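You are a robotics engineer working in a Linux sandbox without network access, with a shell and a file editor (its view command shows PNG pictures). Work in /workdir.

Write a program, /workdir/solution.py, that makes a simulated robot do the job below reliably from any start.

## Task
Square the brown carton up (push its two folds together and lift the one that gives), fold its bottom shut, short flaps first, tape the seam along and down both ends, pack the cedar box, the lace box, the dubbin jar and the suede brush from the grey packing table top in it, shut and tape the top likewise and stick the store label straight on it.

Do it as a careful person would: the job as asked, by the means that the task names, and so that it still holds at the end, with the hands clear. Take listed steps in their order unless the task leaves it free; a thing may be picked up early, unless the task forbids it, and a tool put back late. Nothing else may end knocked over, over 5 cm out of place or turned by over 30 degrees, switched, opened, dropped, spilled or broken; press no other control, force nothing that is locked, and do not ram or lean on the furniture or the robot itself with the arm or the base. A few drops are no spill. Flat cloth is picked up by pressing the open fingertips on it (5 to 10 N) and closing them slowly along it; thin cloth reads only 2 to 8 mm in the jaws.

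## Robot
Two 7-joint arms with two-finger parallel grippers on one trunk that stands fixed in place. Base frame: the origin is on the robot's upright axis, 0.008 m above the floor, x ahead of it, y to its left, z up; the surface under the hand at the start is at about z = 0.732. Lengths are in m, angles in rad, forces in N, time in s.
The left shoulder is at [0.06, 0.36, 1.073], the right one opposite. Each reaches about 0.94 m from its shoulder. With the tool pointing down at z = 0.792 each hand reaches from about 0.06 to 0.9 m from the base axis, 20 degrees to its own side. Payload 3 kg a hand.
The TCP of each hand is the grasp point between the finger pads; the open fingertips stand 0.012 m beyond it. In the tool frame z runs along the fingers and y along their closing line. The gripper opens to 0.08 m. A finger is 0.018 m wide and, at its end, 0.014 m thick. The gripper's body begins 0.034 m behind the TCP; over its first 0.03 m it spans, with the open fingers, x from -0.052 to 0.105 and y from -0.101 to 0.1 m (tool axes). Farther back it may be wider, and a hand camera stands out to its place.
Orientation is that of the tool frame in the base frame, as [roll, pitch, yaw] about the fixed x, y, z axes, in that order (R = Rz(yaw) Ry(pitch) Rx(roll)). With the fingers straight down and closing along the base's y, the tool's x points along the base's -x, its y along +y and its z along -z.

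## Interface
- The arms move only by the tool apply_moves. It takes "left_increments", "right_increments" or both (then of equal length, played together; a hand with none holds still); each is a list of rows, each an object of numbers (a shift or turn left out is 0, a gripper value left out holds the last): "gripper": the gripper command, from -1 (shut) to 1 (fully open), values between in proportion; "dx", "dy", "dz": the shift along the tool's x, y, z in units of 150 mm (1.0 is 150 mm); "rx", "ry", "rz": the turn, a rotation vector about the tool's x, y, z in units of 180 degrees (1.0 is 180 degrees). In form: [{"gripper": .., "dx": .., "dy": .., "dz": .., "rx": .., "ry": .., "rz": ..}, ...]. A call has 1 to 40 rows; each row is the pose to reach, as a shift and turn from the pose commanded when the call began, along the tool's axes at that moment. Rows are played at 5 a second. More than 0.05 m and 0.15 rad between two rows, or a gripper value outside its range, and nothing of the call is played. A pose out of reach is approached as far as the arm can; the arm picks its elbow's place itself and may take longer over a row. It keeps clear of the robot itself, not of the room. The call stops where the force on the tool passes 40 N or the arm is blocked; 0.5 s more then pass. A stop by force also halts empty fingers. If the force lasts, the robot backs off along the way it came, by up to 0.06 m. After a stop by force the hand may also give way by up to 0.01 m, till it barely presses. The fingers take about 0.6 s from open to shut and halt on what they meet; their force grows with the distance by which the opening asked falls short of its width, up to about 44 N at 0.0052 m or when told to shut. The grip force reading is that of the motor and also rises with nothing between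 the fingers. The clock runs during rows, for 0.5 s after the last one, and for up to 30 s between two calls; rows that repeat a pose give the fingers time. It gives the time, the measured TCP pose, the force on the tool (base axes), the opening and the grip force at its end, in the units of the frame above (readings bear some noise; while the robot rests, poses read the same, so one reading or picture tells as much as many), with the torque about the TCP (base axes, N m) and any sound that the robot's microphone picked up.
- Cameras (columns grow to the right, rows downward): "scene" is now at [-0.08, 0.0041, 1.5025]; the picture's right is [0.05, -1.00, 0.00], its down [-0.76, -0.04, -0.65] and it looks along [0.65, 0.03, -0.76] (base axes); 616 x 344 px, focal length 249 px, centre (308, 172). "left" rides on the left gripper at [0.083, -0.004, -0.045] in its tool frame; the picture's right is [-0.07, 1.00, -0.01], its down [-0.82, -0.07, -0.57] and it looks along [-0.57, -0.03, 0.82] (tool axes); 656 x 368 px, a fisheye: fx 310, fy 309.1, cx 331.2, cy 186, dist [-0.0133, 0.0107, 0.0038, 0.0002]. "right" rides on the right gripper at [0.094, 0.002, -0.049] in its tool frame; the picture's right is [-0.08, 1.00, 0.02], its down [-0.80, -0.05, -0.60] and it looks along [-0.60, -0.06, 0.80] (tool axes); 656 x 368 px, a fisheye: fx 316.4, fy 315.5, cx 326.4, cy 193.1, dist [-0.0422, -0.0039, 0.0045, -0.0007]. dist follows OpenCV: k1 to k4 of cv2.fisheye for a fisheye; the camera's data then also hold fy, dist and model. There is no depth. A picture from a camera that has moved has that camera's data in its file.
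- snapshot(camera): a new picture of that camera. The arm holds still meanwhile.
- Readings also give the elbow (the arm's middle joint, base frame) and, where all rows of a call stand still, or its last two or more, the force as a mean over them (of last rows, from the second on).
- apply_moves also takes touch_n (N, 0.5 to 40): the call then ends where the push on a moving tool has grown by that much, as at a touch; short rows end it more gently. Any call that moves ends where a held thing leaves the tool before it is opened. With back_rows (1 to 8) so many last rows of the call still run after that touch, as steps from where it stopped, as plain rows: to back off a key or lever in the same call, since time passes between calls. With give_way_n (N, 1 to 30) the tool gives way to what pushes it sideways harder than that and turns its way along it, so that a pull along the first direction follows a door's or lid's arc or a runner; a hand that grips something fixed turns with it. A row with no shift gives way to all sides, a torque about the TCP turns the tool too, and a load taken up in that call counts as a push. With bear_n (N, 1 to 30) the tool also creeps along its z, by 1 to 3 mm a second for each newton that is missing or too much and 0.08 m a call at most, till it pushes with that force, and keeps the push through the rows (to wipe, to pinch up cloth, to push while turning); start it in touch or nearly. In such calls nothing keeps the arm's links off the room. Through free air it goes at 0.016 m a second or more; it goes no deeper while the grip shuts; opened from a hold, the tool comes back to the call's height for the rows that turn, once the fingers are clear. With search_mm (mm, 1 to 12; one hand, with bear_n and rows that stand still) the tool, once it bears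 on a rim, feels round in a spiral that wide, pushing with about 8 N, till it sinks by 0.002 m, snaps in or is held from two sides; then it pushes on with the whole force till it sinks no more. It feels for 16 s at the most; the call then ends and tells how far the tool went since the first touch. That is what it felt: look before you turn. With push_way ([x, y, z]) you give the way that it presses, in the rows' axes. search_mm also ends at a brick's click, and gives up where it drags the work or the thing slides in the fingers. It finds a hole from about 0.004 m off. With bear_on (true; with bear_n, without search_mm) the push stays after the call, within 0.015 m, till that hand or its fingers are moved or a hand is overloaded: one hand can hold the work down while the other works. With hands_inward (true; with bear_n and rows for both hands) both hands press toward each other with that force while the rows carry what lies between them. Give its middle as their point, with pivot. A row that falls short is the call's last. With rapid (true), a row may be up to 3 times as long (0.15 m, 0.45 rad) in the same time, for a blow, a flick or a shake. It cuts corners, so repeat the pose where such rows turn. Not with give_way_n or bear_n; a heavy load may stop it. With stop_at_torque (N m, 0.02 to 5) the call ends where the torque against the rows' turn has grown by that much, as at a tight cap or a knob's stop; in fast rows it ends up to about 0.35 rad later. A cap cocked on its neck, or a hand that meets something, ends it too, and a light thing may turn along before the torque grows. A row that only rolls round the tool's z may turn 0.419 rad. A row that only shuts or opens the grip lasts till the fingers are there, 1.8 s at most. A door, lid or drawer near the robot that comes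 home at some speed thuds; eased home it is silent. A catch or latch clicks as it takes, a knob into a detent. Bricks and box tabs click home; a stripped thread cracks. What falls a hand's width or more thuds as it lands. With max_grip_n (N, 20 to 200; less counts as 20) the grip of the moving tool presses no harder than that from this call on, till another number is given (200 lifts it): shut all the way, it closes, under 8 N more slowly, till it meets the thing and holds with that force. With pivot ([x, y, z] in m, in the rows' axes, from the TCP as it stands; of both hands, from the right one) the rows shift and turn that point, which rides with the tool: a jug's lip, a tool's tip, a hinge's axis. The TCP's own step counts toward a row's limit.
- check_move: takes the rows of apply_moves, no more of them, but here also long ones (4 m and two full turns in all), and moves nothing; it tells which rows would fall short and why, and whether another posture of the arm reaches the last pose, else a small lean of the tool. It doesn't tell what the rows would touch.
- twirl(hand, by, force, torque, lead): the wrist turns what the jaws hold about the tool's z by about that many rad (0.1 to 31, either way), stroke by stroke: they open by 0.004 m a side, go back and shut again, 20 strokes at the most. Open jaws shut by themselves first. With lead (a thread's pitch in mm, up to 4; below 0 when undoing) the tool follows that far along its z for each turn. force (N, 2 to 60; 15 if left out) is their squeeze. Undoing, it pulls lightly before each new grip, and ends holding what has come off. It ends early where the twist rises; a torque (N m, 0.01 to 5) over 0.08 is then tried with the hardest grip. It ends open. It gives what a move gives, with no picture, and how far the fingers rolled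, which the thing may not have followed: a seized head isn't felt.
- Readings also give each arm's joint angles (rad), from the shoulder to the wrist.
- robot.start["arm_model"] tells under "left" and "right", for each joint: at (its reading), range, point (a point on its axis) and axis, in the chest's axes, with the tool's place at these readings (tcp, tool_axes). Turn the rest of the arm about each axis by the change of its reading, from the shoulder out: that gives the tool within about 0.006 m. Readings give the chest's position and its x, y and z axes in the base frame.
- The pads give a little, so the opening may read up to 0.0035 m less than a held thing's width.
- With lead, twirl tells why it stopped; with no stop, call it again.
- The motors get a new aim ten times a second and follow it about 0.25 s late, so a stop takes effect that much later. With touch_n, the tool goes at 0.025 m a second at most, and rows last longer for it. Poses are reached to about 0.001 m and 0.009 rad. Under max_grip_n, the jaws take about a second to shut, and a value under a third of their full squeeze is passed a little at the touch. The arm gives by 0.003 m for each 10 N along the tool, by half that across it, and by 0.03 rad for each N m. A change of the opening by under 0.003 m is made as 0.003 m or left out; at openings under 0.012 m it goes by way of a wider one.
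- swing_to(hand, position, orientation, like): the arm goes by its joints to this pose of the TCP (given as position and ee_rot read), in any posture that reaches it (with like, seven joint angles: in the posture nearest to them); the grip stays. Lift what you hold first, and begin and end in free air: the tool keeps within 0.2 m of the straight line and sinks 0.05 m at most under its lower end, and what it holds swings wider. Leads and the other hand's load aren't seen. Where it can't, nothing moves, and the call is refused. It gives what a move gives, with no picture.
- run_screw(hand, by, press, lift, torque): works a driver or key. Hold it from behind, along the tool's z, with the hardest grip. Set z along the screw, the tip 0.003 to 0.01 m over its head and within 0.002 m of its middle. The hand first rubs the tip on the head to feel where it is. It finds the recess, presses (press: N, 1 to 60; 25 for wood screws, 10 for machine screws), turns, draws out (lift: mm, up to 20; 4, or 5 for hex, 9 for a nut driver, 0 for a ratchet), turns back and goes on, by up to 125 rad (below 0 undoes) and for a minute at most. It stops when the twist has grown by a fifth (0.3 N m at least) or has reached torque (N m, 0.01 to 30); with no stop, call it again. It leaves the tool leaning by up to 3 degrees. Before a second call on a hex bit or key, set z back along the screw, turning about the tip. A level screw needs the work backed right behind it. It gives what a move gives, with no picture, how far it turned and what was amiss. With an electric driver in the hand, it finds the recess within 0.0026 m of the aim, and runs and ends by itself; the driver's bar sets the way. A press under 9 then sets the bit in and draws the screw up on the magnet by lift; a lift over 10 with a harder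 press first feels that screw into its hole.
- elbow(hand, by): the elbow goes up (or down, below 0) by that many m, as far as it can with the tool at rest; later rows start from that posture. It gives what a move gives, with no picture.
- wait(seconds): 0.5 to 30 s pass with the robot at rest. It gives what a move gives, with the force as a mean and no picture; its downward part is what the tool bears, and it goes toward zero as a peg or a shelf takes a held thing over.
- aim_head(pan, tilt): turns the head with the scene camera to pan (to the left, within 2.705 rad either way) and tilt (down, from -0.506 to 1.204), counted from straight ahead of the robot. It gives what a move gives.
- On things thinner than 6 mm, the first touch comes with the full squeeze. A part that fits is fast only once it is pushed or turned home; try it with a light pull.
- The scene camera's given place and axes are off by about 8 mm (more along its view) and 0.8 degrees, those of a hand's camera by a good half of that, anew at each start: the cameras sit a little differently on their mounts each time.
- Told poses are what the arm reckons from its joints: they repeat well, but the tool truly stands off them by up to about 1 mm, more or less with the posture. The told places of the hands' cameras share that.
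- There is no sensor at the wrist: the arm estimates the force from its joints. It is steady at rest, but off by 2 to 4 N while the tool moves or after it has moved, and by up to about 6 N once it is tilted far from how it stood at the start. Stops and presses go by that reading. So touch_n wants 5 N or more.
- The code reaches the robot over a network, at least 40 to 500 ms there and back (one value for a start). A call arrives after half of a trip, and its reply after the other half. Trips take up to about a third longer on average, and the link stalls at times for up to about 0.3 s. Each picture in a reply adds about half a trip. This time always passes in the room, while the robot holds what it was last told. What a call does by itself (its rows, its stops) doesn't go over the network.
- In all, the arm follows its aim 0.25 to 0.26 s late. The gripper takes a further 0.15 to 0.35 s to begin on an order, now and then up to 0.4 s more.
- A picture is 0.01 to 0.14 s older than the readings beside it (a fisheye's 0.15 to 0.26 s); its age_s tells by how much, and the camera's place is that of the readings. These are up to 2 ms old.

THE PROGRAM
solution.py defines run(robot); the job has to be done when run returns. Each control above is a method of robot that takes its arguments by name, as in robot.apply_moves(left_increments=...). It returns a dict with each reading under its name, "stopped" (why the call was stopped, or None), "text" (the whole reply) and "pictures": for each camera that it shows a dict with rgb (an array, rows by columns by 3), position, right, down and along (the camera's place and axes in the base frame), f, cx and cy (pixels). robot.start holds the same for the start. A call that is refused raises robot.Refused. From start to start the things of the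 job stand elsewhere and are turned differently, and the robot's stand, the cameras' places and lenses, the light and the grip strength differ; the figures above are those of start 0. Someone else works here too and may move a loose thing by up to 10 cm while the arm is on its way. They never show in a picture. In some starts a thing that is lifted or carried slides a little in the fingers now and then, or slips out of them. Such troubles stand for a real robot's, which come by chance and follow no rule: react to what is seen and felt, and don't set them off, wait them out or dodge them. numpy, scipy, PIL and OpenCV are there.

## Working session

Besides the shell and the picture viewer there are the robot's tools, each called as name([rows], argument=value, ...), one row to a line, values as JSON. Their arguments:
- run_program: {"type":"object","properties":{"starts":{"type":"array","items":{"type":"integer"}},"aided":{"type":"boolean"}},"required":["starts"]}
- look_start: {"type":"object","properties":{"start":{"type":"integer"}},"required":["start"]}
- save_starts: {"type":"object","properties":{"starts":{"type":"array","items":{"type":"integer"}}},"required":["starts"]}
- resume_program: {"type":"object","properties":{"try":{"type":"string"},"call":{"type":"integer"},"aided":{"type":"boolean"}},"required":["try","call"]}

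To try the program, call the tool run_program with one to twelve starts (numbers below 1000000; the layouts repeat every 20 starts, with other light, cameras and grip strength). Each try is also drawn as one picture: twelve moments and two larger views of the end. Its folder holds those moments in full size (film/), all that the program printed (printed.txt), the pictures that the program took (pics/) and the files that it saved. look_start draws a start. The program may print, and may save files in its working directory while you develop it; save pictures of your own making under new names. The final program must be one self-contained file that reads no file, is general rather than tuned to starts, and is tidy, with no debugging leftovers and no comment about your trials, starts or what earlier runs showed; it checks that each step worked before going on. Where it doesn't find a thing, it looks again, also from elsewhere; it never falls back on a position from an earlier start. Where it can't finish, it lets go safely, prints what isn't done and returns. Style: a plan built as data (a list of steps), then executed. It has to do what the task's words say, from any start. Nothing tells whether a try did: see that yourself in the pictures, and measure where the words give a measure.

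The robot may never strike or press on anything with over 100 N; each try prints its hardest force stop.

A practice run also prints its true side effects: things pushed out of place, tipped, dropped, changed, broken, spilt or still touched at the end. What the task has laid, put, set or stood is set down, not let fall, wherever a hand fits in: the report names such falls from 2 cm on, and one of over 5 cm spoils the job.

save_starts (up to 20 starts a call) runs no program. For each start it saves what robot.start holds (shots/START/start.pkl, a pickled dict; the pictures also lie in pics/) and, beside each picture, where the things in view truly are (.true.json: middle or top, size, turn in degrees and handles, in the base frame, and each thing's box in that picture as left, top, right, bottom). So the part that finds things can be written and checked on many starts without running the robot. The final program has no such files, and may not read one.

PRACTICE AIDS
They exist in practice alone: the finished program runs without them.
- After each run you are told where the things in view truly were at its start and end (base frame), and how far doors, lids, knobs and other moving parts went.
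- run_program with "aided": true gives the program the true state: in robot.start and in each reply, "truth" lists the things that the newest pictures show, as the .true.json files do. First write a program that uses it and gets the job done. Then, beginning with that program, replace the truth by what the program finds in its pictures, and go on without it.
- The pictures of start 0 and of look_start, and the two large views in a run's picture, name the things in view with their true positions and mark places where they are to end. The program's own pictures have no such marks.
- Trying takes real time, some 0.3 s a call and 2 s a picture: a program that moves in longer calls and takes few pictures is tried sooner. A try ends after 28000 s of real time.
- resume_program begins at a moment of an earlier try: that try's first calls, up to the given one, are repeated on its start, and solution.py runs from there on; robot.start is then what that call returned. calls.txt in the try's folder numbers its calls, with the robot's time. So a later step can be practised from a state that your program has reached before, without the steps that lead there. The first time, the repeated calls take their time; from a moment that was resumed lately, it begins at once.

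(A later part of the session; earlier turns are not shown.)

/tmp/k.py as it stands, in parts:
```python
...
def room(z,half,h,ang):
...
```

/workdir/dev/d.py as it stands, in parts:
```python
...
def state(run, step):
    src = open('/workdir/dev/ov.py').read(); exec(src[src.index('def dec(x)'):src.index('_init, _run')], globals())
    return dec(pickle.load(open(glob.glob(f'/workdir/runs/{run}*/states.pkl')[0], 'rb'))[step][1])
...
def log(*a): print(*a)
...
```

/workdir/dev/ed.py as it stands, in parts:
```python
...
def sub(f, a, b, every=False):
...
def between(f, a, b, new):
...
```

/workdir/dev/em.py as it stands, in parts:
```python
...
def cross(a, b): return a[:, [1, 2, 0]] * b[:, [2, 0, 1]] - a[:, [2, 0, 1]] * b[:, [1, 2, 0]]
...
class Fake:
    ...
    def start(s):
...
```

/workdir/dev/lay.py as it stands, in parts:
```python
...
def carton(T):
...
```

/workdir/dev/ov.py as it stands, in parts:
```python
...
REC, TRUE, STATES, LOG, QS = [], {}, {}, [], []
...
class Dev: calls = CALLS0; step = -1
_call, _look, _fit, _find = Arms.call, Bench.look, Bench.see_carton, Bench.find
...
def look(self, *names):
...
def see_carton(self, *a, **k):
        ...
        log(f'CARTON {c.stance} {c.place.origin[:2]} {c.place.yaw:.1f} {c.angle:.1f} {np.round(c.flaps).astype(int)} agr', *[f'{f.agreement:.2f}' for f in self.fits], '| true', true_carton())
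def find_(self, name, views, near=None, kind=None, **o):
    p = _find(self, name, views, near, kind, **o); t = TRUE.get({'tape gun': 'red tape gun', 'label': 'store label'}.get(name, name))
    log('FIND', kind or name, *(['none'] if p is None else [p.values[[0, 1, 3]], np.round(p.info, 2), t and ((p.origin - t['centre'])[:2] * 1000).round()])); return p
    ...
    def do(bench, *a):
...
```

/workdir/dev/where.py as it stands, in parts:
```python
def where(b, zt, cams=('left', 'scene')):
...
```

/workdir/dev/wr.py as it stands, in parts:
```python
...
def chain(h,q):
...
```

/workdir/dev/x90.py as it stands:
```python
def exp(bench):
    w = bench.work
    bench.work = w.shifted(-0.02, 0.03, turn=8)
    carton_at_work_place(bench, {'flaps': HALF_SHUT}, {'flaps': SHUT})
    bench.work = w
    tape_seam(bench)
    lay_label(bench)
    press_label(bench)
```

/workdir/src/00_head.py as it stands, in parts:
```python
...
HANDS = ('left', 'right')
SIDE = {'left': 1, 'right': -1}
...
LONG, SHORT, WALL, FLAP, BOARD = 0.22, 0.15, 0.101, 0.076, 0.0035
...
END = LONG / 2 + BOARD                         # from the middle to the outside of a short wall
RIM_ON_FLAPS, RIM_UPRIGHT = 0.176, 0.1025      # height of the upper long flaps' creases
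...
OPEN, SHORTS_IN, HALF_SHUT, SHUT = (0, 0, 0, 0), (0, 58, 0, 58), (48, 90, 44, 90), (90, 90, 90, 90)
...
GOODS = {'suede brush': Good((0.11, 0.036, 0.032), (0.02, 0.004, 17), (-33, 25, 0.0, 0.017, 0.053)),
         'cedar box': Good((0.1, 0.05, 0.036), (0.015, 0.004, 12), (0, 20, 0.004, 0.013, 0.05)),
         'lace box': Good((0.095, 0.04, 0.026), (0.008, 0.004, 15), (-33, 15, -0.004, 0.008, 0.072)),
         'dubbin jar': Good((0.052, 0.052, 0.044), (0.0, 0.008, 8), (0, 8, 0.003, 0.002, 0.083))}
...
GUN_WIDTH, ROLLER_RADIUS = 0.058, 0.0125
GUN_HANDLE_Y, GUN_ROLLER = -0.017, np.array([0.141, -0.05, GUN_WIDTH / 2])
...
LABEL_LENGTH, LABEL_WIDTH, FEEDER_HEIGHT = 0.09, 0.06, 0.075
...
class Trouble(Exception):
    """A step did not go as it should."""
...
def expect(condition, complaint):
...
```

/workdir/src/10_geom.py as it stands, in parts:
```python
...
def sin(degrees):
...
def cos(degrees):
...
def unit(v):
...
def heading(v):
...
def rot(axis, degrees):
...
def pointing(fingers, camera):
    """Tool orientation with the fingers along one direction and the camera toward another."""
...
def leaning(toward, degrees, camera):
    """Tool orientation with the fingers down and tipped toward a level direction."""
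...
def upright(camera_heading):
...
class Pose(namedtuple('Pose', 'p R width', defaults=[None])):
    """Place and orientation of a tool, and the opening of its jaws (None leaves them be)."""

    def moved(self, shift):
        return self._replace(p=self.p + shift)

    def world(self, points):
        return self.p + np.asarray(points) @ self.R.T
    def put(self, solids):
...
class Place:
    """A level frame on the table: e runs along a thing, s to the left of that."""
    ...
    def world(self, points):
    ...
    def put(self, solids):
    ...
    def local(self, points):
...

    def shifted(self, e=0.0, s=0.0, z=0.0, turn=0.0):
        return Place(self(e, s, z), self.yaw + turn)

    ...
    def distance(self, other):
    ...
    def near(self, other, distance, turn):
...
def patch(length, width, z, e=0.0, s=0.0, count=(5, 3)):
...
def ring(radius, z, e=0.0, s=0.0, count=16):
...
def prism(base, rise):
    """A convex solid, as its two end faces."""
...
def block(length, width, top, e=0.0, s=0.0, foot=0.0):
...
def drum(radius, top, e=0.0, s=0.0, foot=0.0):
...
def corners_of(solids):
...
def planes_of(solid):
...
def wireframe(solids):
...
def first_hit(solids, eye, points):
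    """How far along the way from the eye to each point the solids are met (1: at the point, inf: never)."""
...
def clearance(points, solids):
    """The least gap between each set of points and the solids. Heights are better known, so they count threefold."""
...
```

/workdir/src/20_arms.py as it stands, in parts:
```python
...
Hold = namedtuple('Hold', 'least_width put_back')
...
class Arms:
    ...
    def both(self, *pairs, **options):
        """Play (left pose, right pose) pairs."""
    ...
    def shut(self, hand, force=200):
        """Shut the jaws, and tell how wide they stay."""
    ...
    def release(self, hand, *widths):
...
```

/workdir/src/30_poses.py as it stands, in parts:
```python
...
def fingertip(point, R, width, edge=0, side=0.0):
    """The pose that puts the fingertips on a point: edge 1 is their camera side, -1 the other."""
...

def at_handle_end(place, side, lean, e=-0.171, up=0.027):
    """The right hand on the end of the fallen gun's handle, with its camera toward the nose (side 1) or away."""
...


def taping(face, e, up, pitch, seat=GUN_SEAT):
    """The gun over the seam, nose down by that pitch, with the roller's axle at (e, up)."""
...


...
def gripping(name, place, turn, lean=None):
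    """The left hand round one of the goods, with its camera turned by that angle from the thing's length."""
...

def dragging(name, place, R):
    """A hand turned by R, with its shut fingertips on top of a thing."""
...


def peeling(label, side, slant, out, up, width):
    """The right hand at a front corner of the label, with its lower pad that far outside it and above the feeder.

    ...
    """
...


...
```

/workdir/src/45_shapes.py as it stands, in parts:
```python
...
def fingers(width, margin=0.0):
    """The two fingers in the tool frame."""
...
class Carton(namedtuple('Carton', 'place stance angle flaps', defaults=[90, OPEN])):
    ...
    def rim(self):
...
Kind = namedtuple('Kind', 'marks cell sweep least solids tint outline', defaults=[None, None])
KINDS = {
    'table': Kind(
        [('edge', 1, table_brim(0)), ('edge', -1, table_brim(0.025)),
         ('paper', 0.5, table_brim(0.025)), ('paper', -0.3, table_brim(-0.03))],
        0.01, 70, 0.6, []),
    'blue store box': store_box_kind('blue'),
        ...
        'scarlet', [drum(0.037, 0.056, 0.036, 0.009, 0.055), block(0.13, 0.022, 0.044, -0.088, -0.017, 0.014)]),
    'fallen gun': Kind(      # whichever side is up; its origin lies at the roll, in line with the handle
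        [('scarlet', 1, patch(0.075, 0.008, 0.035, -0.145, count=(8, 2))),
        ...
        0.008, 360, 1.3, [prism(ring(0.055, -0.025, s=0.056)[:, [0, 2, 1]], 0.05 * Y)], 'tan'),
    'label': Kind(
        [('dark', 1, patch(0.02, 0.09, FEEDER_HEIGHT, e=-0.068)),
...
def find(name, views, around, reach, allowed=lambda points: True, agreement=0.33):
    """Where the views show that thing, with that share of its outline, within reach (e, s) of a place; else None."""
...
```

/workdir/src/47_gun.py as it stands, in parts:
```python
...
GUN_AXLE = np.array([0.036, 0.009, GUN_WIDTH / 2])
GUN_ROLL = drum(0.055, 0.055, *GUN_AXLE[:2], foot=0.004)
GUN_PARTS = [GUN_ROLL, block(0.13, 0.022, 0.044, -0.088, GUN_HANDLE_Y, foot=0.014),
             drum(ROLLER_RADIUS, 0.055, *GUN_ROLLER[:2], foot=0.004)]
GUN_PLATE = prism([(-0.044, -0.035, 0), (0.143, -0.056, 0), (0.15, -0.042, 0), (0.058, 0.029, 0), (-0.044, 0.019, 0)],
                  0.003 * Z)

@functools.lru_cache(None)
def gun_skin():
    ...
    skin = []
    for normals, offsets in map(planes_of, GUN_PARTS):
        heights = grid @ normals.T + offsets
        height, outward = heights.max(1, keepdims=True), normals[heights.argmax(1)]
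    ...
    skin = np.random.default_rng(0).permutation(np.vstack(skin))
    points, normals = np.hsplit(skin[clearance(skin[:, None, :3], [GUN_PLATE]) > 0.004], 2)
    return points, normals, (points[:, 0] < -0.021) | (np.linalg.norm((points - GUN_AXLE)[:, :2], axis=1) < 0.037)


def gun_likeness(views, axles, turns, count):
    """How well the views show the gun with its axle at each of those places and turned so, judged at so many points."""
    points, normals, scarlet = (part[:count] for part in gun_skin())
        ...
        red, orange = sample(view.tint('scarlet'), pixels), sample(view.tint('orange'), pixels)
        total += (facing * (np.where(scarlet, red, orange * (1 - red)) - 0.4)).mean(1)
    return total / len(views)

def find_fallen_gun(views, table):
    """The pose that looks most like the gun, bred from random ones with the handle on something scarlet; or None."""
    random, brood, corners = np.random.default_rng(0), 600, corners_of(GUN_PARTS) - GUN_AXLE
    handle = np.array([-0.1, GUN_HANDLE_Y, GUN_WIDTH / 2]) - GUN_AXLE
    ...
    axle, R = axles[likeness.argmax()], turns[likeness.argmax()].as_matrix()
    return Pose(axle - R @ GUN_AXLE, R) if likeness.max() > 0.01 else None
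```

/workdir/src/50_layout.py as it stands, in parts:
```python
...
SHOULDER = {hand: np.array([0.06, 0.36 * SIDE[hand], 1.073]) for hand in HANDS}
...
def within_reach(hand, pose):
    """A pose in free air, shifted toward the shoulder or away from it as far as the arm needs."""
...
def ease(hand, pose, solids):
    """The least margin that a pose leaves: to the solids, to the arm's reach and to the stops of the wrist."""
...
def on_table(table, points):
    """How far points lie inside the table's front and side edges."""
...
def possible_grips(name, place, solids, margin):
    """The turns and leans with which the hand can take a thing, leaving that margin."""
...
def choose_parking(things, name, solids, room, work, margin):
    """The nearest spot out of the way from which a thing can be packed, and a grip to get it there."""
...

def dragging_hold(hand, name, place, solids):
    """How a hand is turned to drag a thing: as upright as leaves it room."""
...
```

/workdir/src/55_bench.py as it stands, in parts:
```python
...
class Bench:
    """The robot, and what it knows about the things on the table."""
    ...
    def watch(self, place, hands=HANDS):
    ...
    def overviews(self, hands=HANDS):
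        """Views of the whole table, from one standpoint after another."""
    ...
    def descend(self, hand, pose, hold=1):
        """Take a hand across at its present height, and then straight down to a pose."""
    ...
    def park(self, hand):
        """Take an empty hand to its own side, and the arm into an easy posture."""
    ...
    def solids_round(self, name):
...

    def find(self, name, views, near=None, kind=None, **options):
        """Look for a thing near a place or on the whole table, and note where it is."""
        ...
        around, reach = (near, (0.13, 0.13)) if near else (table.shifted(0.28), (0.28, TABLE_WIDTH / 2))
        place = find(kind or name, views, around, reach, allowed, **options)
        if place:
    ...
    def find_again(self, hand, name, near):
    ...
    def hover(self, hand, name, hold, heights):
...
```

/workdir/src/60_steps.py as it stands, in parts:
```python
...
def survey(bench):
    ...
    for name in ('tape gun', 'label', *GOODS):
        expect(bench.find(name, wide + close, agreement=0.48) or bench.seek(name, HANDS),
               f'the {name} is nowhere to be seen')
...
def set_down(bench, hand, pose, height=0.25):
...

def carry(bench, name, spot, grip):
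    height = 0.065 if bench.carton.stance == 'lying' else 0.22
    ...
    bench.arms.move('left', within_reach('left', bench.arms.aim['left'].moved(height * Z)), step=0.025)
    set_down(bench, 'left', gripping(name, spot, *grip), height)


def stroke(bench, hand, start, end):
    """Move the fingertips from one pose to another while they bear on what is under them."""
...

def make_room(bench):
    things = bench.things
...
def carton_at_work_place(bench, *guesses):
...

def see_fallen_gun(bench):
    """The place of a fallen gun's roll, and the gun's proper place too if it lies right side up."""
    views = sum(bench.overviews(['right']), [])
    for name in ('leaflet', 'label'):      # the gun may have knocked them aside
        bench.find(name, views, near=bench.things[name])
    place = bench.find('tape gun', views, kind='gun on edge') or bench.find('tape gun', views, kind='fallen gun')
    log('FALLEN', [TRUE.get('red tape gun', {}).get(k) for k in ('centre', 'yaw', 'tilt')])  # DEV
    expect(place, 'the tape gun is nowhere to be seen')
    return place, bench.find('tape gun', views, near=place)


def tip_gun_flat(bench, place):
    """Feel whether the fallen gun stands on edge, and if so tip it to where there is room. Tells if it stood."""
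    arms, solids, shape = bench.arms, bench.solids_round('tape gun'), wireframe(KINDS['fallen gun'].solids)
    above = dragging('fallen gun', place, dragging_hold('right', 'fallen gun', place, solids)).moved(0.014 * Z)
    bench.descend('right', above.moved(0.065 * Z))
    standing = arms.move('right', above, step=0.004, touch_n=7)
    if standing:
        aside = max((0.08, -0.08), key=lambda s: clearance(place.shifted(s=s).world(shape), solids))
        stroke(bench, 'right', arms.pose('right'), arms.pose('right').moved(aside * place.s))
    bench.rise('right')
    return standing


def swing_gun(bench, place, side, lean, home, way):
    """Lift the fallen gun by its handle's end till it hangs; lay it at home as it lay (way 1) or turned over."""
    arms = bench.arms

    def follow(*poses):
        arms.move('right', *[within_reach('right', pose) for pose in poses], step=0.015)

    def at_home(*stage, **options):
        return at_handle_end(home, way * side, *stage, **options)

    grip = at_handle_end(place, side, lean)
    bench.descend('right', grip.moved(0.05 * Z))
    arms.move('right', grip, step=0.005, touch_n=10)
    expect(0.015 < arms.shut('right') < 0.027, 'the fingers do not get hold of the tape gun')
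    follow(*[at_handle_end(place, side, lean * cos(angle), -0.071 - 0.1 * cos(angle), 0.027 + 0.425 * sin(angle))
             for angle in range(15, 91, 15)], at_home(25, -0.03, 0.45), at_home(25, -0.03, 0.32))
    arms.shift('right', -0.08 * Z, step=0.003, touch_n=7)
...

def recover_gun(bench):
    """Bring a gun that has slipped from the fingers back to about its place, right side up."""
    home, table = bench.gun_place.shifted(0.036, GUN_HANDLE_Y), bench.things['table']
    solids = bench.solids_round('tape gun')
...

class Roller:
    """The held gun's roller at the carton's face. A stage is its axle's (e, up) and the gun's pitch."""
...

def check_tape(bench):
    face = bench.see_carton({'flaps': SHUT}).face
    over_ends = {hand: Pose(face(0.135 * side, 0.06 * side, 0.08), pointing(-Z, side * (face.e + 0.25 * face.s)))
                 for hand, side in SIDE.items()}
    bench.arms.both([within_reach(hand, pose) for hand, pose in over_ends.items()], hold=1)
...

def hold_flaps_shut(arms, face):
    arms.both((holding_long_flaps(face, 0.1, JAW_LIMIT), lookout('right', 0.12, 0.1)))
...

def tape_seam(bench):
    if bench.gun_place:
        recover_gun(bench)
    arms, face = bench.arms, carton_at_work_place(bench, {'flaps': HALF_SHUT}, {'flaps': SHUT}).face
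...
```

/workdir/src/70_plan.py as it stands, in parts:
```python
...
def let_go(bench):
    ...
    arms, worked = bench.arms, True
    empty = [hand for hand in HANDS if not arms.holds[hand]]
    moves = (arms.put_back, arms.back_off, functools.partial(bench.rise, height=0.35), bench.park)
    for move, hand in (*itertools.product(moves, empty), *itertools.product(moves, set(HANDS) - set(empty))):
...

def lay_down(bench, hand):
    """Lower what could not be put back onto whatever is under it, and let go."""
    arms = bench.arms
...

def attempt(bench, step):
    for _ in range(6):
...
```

View /tmp/a.png

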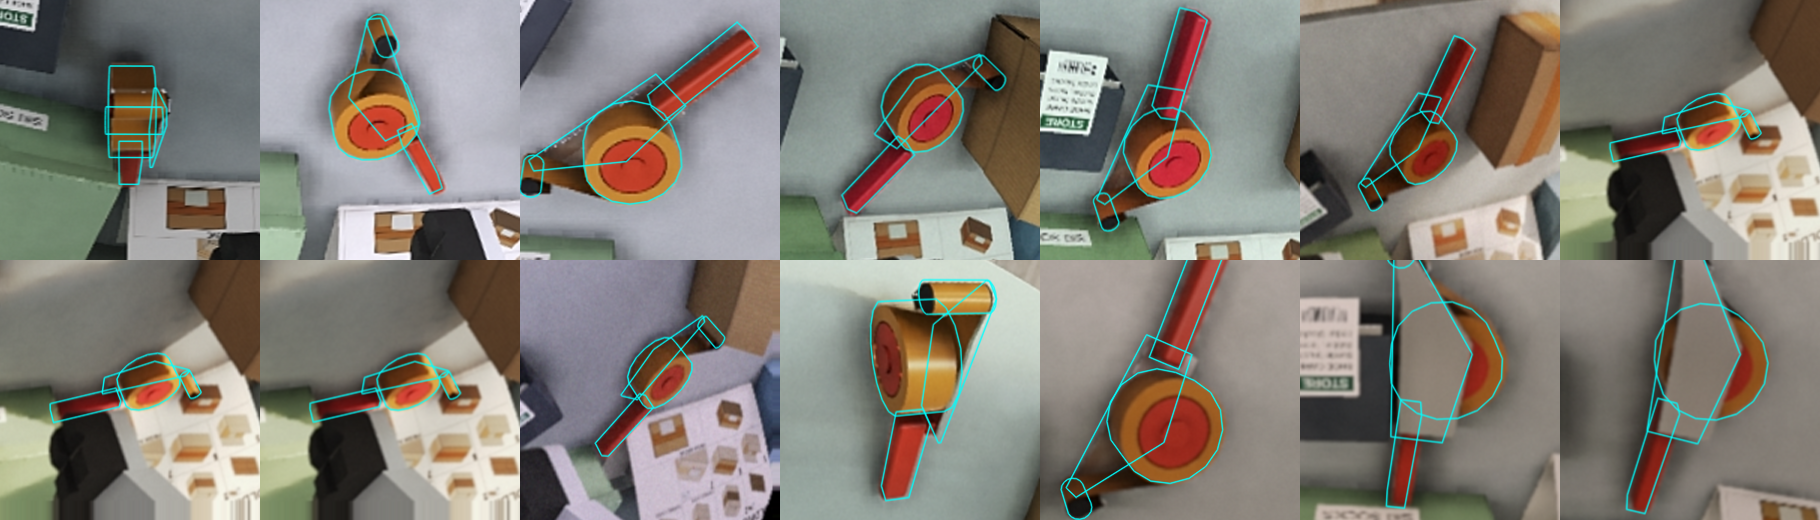

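```bash
cd /workdir && git -C . status >/dev/null 2>&1; mv src/47_gun.py src/52_gun.py && cat > /tmp/e.py <<'EOF'
exec(open('dev/ed.py').read())
# perception
sub('52', '''        total += (facing * (np.where(scarlet, red, orange * (1 - red)) - 0.4)).mean(1)
    return total / len(views)''', '''        likeness = (facing * (np.where(scarlet, red, orange * (1 - red)) - 0.4)).mean(1)
        total += np.maximum(likeness, likeness / 4)      # something may hide the gun from this view
    return total''')
sub('52', '''"""How well the views show the gun with its axle at each of those places and turned so, judged at so many points."""''',
 '''"""How well the views show the gun with its axle at each place and turned so, judged at so many points."""''')
sub('52', '''    random, brood, corners = np.random.default_rng(0), 600, corners_of(GUN_PARTS) - GUN_AXLE''',
 '''    random, brood, corners = np.random.default_rng(0), 600, corners_of(GUN_PARTS.values()) - GUN_AXLE''')
sub('52', 'likeness.max() > 0.01', 'likeness.max() > 0.008 * len(views)')
between('52', 'GUN_ROLL = ', '@functools', '''GUN_PARTS = {
    'roll': drum(0.055, 0.056, *GUN_AXLE[:2], foot=0.004),
    'handle': block(0.13, 0.022, 0.044, -0.088, GUN_HANDLE_Y, foot=0.014),
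    'roller': drum(ROLLER_RADIUS, 0.056, *GUN_ROLLER[:2], foot=0.004),
    'plate': prism([(-0.044, -0.035, 0), (0.143, -0.056, 0), (0.15, -0.042, 0), (0.058, 0.029, 0), (-0.044, 0.019, 0)],
                   0.003 * Z),
}


''')
sub('52', "    for normals, offsets in map(planes_of, GUN_PARTS):\n", "    for normals, offsets in (planes_of(GUN_PARTS[part]) for part in ('roll', 'handle', 'roller')):\n")
sub('52', "[GUN_PLATE]", "[GUN_PARTS['plate']]")
open('src/52_gun.py', 'a').write('''def handle_end(gun):
    return Place(gun.world([-0.135, GUN_HANDLE_Y, GUN_WIDTH / 2]) + 0.006 * abs(gun.R[2, 1]) * Z, heading(gun.R[:, 0]))


def choose_swing(gun, solids, side, margin=0.015):
    """The place of the handle's end, and the side and lean of a hand that has room to grip it; or None."""
    place, solids = handle_end(gun), solids + gun.put([GUN_PARTS['roll'], GUN_PARTS['plate']])
    return next(((place, side, lean) for lean in (0, -20, 20, -35, 35, 50)
                 if ease('right', at_handle_end(place, side, lean), solids) > margin), None)


def roll_tops(gun):
    """Places on the highest part of the roll."""
    eye = gun.world(GUN_AXLE) + 5 * Z
    rays = np.vstack([np.zeros(3), ring(0.038, 0, count=8)]) - 5 * Z
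    depths = first_hit(gun.put([GUN_PARTS['roll']]), eye, eye + rays)
    return [Place(eye + depth * ray, heading(gun.R[:, 0]))
            for ray, depth in zip(rays, depths) if depth < depths.min() + 0.002]


def choose_shove(gun, solids, will_do):
    """A hand, its pose on the gun's roll and a shift that drags the gun to a pose that will do; or None."""
    shape = gun.world(wireframe(list(GUN_PARTS.values())))
    for hand in ('right', 'left'):
        top = max(roll_tops(gun),
                  key=lambda top: min(ease(hand, dragging(top, dragging_hold(hand, top, solids)), solids), 0.008))
        way = choose_drag(hand, top, shape, solids, lambda shift: will_do(gun.moved(shift)))
        if way:
            return hand, dragging(top, way[1]), way[0]
    return None


def choose_tipping(gun, solids):
    """The same for a gun that stands on edge and has room to be tipped flat, right side up if it can be."""
    axle, top = gun.world(GUN_AXLE), roll_tops(gun)[0]
    pose = dragging(top, dragging_hold('right', top, solids))
    for aside in (-gun.R[:, 2], gun.R[:, 2]) if abs(gun.R[2, 2]) < 0.35 else ():
        shift = 0.08 * unit(aside * [1, 1, 0])
        tipped = (gun.world(wireframe(list(GUN_PARTS.values()))) - axle) @ rot(np.cross(Z, shift), 90).T + axle + shift
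        if min(clearance(tipped, solids), ease('right', pose, solids), ease('right', pose.moved(shift), solids)) > 0:
            return 'right', pose, shift
    return None


''')
# poses
between('30', 'def at_handle_end', 'def taping', '''def at_handle_end(place, side, lean, e=0.0, up=0.0):
    """The right hand on the end of the fallen gun's handle, with its camera toward the nose (side 1) or away."""
    return Pose(place(e, 0, up), leaning(place.e, lean, side * place.e), 0.055)


''')
between('30', 'def dragging', 'def peeling', '''def dragging(top, R):
    """A hand turned by R, with its shut fingertips on a place on top of a thing."""
    pose = fingertip(top.origin, R, 0)
    return pose.moved((top.origin[2] - pose.world(corners_of(fingers(0)))[:, 2].min()) * Z)


''')
between('45', "    'fallen gun': Kind(", "    'label': Kind(", '')
between('50', 'def dragging_hold', None, '''def dragging_hold(hand, top, solids):
    """How a hand is turned to drag a thing by its top: as upright as leaves it room."""
    outward = unit((top.origin - SHOULDER[hand]) * [1, 1, 0])
    holds = [max((rot(np.cross(outward, Z), lean) @ upright(top.yaw + turn) for turn in range(0, 360, 10)),
                 key=lambda R: ease(hand, dragging(top, R), solids)) for lean in (0, 15, -15, 30, -30)]
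    return max(holds, key=lambda R: min(ease(hand, dragging(top, R), solids), 0.008))


def choose_drag(hand, top, shape, solids, will_do):
    """The least shift that will do by which a thing of that shape can be dragged, and how the hand is turned."""
    R = dragging_hold(hand, top, solids)
    pose, gap = dragging(top, R), min(clearance(shape, solids) - 0.002, 0.008)
    for length, way in itertools.product(np.arange(0.02, 0.3, 0.01), range(0, 360, 15)):
        path = np.linspace(length * top.shifted(turn=way).e, 0, 5)
        if (all(clearance(shape + shift, solids) >= gap for shift in path)
                and all(ease(hand, pose.moved(shift), solids) > 0 for shift in path) and will_do(path[0])):
            return path[0], R
    return None


''')
sub('55', 'near=None, kind=None, **options', 'near=None, **options')
sub('55', 'find(kind or name,', 'find(name,')
between('60', 'def stroke', 'def make_room', '''def stroke(bench, hand, start, shift):
    """Set the fingertips down at a pose, and shift them while they bear on what is under them."""
    arms = bench.arms
    bench.descend(hand, start.moved(0.03 * Z), hold=2)
    arms.move(hand, start.moved(0.001 * Z), step=0.003, touch_n=8)
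    arms.move(hand, *[arms.aim[hand]] * 6, arms.aim[hand].moved(shift),
              step=0.006, bear_n={'left': 7, 'right': 10}[hand])
    bench.rise(hand)


def top_of(name, place):
    return place.shifted(z=GOODS[name].size[2])


def drag(bench, name, shift, R):
    place = bench.hover('left', name, lambda place: dragging(top_of(name, place), R), (0.12, 0.05))
    stroke(bench, 'left', dragging(top_of(name, place), R), shift)
    bench.find_again('left', name, place.moved(shift))


def move_aside(bench, names, room):
    """Bring one of these goods to a better spot, if there is any. Tells whether there was."""
    things = bench.things

    def way_to_drag(name):
        place, solids = things[name], bench.solids_round(name)
        if possible_grips(name, place, solids, 0.003):
            return None
        return choose_drag('left', top_of(name, place), place.world(wireframe(KINDS[name].solids)), solids,
                           lambda shift: possible_grips(name, place.moved(shift), solids, 0.015))

    carries = ((carry, name, choose_parking(things, name, bench.solids_round(name), room, bench.work, margin))
               for margin in (0.012, 0.003) for name in names)
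    drags = ((drag, name, way_to_drag(name)) for name in names)
    for move, name, way in itertools.chain(carries, drags):
        if way:
            move(bench, name, *way)
            return True
    return False


''')
sub('60', '''    set_down(bench, 'left', gripping(name, spot, *grip), height)
''', '''    set_down(bench, 'left', gripping(name, spot, *grip), height)
    bench.find_again('left', name, spot)
''')
sub('10', '''    def shifted(self''', '''    def moved(self, shift):
        return Place(self.origin + shift, self.yaw)

    def shifted(self''')
between('60', 'def see_fallen_gun', 'class Roller', '''def see_fallen_gun(bench):
    """Find the gun wherever it has fallen, and measure its pose from close by."""
    table = bench.things['table']
    for wide in bench.overviews():
        for name in ('leaflet', 'label'):      # the gun may have knocked them aside
            bench.find(name, wide, near=bench.things[name])
        gun = find_fallen_gun(wide, table)
        if gun:
            hand, place = 'left' if bench.work.local(gun.p)[1] > 0.05 else 'right', Place(gun.p, 0)
            close = bench.watch(place, [hand])[:1]
            bench.arms.move(hand, within_reach(hand, Pose(place(z=0.32), upright(180))), hold=1)
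            gun = find_fallen_gun(wide[:2] + close + bench.look(hand), table)
            if hand == 'left':
                bench.park(hand)
        log('FALLEN', gun and (gun.world([0, 0, 0.029]), round(heading(gun.R[:, 0])), gun.R[2].round(2)), [TRUE.get('red tape gun', {}).get(k) for k in ('centre', 'yaw', 'tilt', 'call')])  # DEV
        if gun:
            return gun
    raise Trouble('the tape gun is nowhere to be seen')


def swing_gun(bench, place, side, lean):
    """Lift the fallen gun by its handle's end till it hangs, and lay it at home with its nose away from the camera.

    The fingers' friction keeps it from hanging plumb, so the hand rocks to and fro to point its nose the right way.
    """
    arms, home = bench.arms, bench.gun_place.shifted(s=GUN_HANDLE_Y)

    def follow(*poses):
        arms.move('right', *[within_reach('right', pose) for pose in poses], step=0.015)

    def at_home(lean, e, up):
        return at_handle_end(home, -1, lean, e, up)

    grip = at_handle_end(place, side, lean)
    bench.descend('right', grip.moved(0.05 * Z))
    arms.move('right', grip, step=0.005, touch_n=10)
    expect(0.015 < arms.shut('right', 20) < 0.04, 'the fingers do not get hold of the tape gun')
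    arms.holds['right'] = Hold(0.015, lambda: lay_down(bench, 'right'))
    past_carton = bench.work.local([place(0.1), place(0.2)])[:, 1].max() > -0.13
    height = 0.31 + (bench.work.local(bench.carton.rim(z=FLAP))[2] if past_carton else 0.14)
    rise = height - home.local(place.origin)[2]
    follow(*[at_handle_end(place, side, lean * cos(angle), 0.1 - 0.1 * cos(angle), rise * sin(angle))
             for angle in range(15, 91, 15)])
    hang(bench)  # DEV
    follow(at_home(-35, 0, height), at_home(-35, 0, 0.4), at_home(30, 0, 0.38), at_home(30, 0, 0.32))
    hang(bench)  # DEV
    arms.shift('right', -0.08 * Z, step=0.003, touch_n=7)
    length = home.local(arms.pose('right').p)[2]
    follow(*[at_home(30 - 1.2 * angle, -length * sin(angle), length * cos(angle)) for angle in range(10, 51, 10)],
           at_home(-30, -0.185, 0.12), at_home(-20, -0.135, 0.06))
    arms.move('right', at_home(-20, -0.135, 0.033), step=0.004, touch_n=10)
    arms.release('right', grip.width)
    bench.rise('right')


def remedies(bench, gun):
    """The moves that may help with a fallen gun, best first, each with its arguments or with None if it cannot be."""
    table, home = bench.things['table'], bench.gun_place
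    solids = [*bench.solids_round('tape gun'), bench.carton.rim.world(block(LONG, SHORT, 0, foot=-RIM_ON_FLAPS)),
              bench.things['label'].world(block(LABEL_LENGTH, LABEL_WIDTH, FEEDER_HEIGHT))]
    with_table = [*solids, table.world(block(2, 2, 0.002, foot=-0.1))]

    def shove(will_do):
        return stroke, choose_shove(gun, solids, lambda gun: on_table(table, gun.world(GUN_AXLE)) > 0.07 and will_do(gun))

    yield stroke, choose_tipping(gun, solids)
    for side in (-1, 1) if gun.R[2, 2] > 0 else (1, -1):
        yield swing_gun, choose_swing(gun, with_table, side, margin=0.004)
        yield shove(functools.partial(choose_swing, solids=with_table, side=side))
    yield shove(lambda moved: home.distance(Place(moved.p, 0)) < home.distance(Place(gun.p, 0)) - 0.04)


def recover_gun(bench):
    """Bring a gun that has slipped from the fingers back to about its place, right side up."""
    for _ in range(7):
        gun = see_fallen_gun(bench)
        place = Place([*gun.p[:2], bench.gun_place.origin[2]], heading(gun.R[:, 0]))
        if gun.R[2, 2] > cos(12) and place.near(bench.gun_place, 0.03, 15):
            bench.things['tape gun'] = place
            return
        move, arguments = next((remedy for remedy in remedies(bench, gun) if remedy[1]), (None, None))
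        expect(move, 'the hands have no room at the fallen tape gun')
        log('REMEDY', move.__name__, arguments[1:] if move is swing_gun else (arguments[0], arguments[2]))  # DEV
        move(bench, *arguments)
    raise Trouble('the tape gun does not lie as it should')


''')
between('60', 'def check_tape', 'def hold_flaps_shut', '''def is_taped(bench):
    """Whether tape is seen all along the shut carton's seam and down both of its ends."""
    face = bench.carton.face
    over_ends = {hand: Pose(face(0.135 * side, 0.06 * side, 0.08), pointing(-Z, side * (face.e + 0.25 * face.s)))
                 for hand, side in SIDE.items()}
    bench.arms.both([within_reach(hand, pose) for hand, pose in over_ends.items()], hold=1)
    views = bench.look(*HANDS)
    ends = [tape_seen([view], face, [(side * END, 0, -down) for down in (0.012, 0.02, 0.028, 0.036)])
            for view, side in zip(views, (1, -1))]
    return min(tape_seen(views, face, patch(LONG - 0.02, 0, 0, count=(17, 1))), *ends) > 0.9


''')
sub('60', '''        recover_gun(bench)
    arms, face = bench.arms, carton_at_work_place(bench, {'flaps': HALF_SHUT}, {'flaps': SHUT}).face
''', '''        bench.see_carton(*either_way)
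        recover_gun(bench)
    face = carton_at_work_place(bench, *either_way).face
    if min(bench.carton.flaps) > 85 and is_taped(bench):
        bench.gun_place = None
        return
''')
sub('60', '''def tape_seam(bench):
''', '''def tape_seam(bench):
    arms, either_way = bench.arms, ({'flaps': HALF_SHUT}, {'flaps': SHUT})
''')
sub('60', '''    check_tape(bench)
''', '''    bench.see_carton({'flaps': SHUT})
    expect(is_taped(bench), 'the tape does not run all along the seam and down both ends')
''')
s = open('src/70_plan.py').read(); i, j = s.index('def lay_down'), s.index('def attempt'); ld = s[i:j]
open('src/70_plan.py', 'w').write(s[:i] + s[j:])
sub('60', 'def carry(', ld.replace('Lower what could not be put back onto', 'Lower what a hand holds onto') + 'def carry(')
sub('70', '''    empty = [hand for hand in HANDS if not arms.holds[hand]]
''', '''    farthest_across_first = sorted(HANDS, key=lambda hand: SIDE[hand] * arms.aim[hand].p[1])
    empty = [hand for hand in farthest_across_first if not arms.holds[hand]]
''')
sub('dev/ov.py', 'def find_(self, name, views, near=None, kind=None, **o):\n    p = _find(self, name, views, near, kind, **o);', 'def find_(self, name, views, near=None, kind=None, **o):\n    p = _find(self, name, views, near, **o);')
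open('dev/ov.py', 'a').write('''
def hang(bench):
    bench.look('right', 'scene'); g = TRUE.get('red tape gun'); p = bench.arms.pose('right')
    if g and g['call'] > Dev.calls - 2: d = g['centre'] - p.p; log('HANG', round(np.degrees(np.arctan2(d @ unit(p.R[:, 0] * [1, 1, 0]), -d[2]))), 'toward camera; distance', np.linalg.norm(d).round(3), 'grip', bench.arms.readings['right_grasp_force'])
''')
open('dev/x20.py', 'w').write('''
def exp(bench):
    """practice only: open the fingers somewhere on the gun's way, then recover"""
    arms = bench.arms; rng = np.random.default_rng(int(abs(bench.carton.place.origin[0]) * 1e7)); score = []
    for n in range(4):
        face = carton_at_work_place(bench, {'flaps': HALF_SHUT}, {'flaps': SHUT}).face
        hold_flaps_shut(arms, face); mode = (n + int(bench.work.yaw)) % 4; u = rng.random()
        try:
            seat = fetch_gun(bench); over = taping(face, END - 0.01, ROLLER_RADIUS + 0.008, 88, seat)
            if mode == 0: arms.shift('right', 0.15 * u * Z)
            else:
                bench.rise('right', height=0.42, step=0.025)
                arms.move('right', over.moved(0.135 * Z - 0.17 * face.s))
                if mode == 1: arms.shift('right', -0.08 * u * (face.s + face.e))
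                if mode == 2: arms.shift('right', 0.17 * u * face.s)
                if mode == 3:
                    lower_gun(arms, over.moved(0.1 * u * Z))
            log('DROP', mode, round(u, 2)); arms.release('right', 0.028); arms.shift('right', 0, hold=6)
        except Slipped: log('REAL SLIP')
        let_go(bench); t0 = arms.readings['time_s']
        for k in range(3):
            try:
                bench.see_carton({'flaps': HALF_SHUT}, {'flaps': SHUT}); recover_gun(bench); break
            except Trouble as x:
                log('FAIL', repr(x)[:200], [f.lineno for f in traceback.extract_tb(x.__traceback__)]); print(n, str(x)[:90]); bench.look(); let_go(bench)
        else: print('drop', n, 'mode', mode, 'NOT recovered'); return
        print('drop', n, 'mode', mode, 'recovered in', round(arms.readings['time_s'] - t0))
def attempt(bench, step, _a=attempt):
    if step.what != 'exp': return _a(bench, step)
    try: step.do(bench)
    except Trouble as x: print('exp ended:', x)
    return True
''')
EOF
python3 /tmp/e.py
cat > /tmp/t.py <<'EOF'
exec(open('/workdir/dev/d.py').read())
import time, collections
rng=np.random.default_rng(1)
for run in sorted(glob.glob('/workdir/runs/114_*'))[:5]:
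    run=run.split('/')[-1]; b=Bench.__new__(Bench); vars(b).update(state(run,8)); b.gun_place=b.things['tape gun']; c=collections.Counter(); t0=time.time(); n=0
    while n<10:
        R=rot(Z,rng.uniform(0,360))@[np.eye(3),rot(X,180),rot(Y,-20)@rot(X,-90)][n%3]; G=Pose(b.work(rng.uniform(-.1,.3),rng.uniform(-.45,.05)),R); P=G.world(wireframe(list(GUN_PARTS.values())))
        G=G.moved((b.work.origin[2]-P[:,2].min())*Z); P=G.world(wireframe(list(GUN_PARTS.values())))
        if clearance(P,b.solids_round('tape gun')+[b.work.world(block(LONG,SHORT,.2,foot=-.1))])<0.001 or on_table(b.things['table'],G.world(GUN_AXLE))<.02: continue
        n+=1; c[next((k for k,r in enumerate(remedies(b,G)) if r[1]),None)]+=1
    print(run,dict(c),round(time.time()-t0))
EOF
timeout 560 python3 /tmp/t.py; EXP=dev/x20.py python3 build.py 8
```

```text
114_start1020 {1: 6, 0: 1, 4: 1, 5: 1, 3: 1} 22
114_start1026 {1: 4, 4: 1, 0: 3, 2: 2} 15
114_start1038 {5: 2, 1: 4, 0: 3, 2: 1} 33
114_start1040 {1: 4, None: 1, 0: 2, 5: 1, 2: 2} 29
114_start1047 {4: 1, 1: 3, 0: 3, 2: 3} 17
```

```bash
cd /workdir && ls && wc -l src/*.py solution.py && cat dev/x20.py && cat build.py
```

```text
build.py
data
dev
pics
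runs
shots
solution.py
src
src_075
src_083
src_087
src_088
src_100
src_113
src_114
src_115
start0
    68 src/00_head.py
   188 src/10_geom.py
   176 src/20_arms.py
   202 src/30_poses.py
   201 src/40_camera.py
   184 src/45_shapes.py
   245 src/50_layout.py
   110 src/52_gun.py
   141 src/55_bench.py
   744 src/60_steps.py
    61 src/70_plan.py
  2442 solution.py
  4762 total

def exp(bench):
    """practice only: open the fingers somewhere on the gun's way, then recover"""
    arms = bench.arms; rng = np.random.default_rng(int(abs(bench.carton.place.origin[0]) * 1e7)); score = []
    for n in range(4):
        face = carton_at_work_place(bench, {'flaps': HALF_SHUT}, {'flaps': SHUT}).face
        hold_flaps_shut(arms, face); mode = (n + int(bench.work.yaw)) % 4; u = rng.random()
        try:
            seat = fetch_gun(bench); over = taping(face, END - 0.01, ROLLER_RADIUS + 0.008, 88, seat)
            if mode == 0: arms.shift('right', 0.15 * u * Z)
            else:
                bench.rise('right', height=0.42, step=0.025)
                arms.move('right', over.moved(0.135 * Z - 0.17 * face.s))
                if mode == 1: arms.shift('right', -0.08 * u * (face.s + face.e))
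                if mode == 2: arms.shift('right', 0.17 * u * face.s)
                if mode == 3:
                    lower_gun(arms, over.moved(0.1 * u * Z))
            log('DROP', mode, round(u, 2)); arms.release('right', 0.028); arms.shift('right', 0, hold=6)
        except Slipped: log('REAL SLIP')
        let_go(bench); t0 = arms.readings['time_s']
        for k in range(3):
            try:
                bench.see_carton({'flaps': HALF_SHUT}, {'flaps': SHUT}); recover_gun(bench); break
            except Trouble as x:
                log('FAIL', repr(x)[:200], [f.lineno for f in traceback.extract_tb(x.__traceback__)]); print(n, str(x)[:90]); bench.look(); let_go(bench)
        else: print('drop', n, 'mode', mode, 'NOT recovered'); return
        print('drop', n, 'mode', mode, 'recovered in', round(arms.readings['time_s'] - t0))
def attempt(bench, step, _a=attempt):
    if step.what != 'exp': return _a(bench, step)
    try: step.do(bench)
    except Trouble as x: print('exp ended:', x)
    return True
"""build.py [run first] [last] : dev build (optionally resuming at step `first` of a run);  build.py final"""
import os, sys, glob, re, pickle, base64
src = ''.join(open(f).read() for f in sorted(glob.glob('/workdir/src/*.py'))); a = sys.argv[1:]
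if a == ['final']:
    src = ''.join(l for l in src.splitlines(True) if '# DEV' not in l)
else:
    calls, state, first = 0, None, 0
    if a and not a[0].isdigit():
        first = int(a[1]); calls, st = pickle.load(open(glob.glob(f'/workdir/runs/{a[0]}/states.pkl')[0], 'rb'))['end' if os.environ.get('CALL') else first]; calls = int(os.environ.get('CALL', calls)); state = base64.b64encode(pickle.dumps(st)).decode(); print('resume', a[0], 'call', calls); a = a[2:]
    names = re.findall(r'^def (\w+)', open('/workdir/src/60_steps.py').read(), re.M)
    src += f'\nCALLS0, STATE, FIRST, LAST, STEPNAMES = {calls}, {state!r}, {first}, {int(a[0]) if a else 99}, {names}\n' + open('/workdir/dev/ov.py').read()
if os.environ.get('EXP'): src += open(os.environ['EXP']).read() + "\nSTEPNAMES.append('exp'); PLAN = (PLAN if LAST < 99 else []) + [wrapped(98, Step('exp', exp))]\n"
compile(src, 's', 'exec'); open('/workdir/solution.py', 'w').write(src)
```

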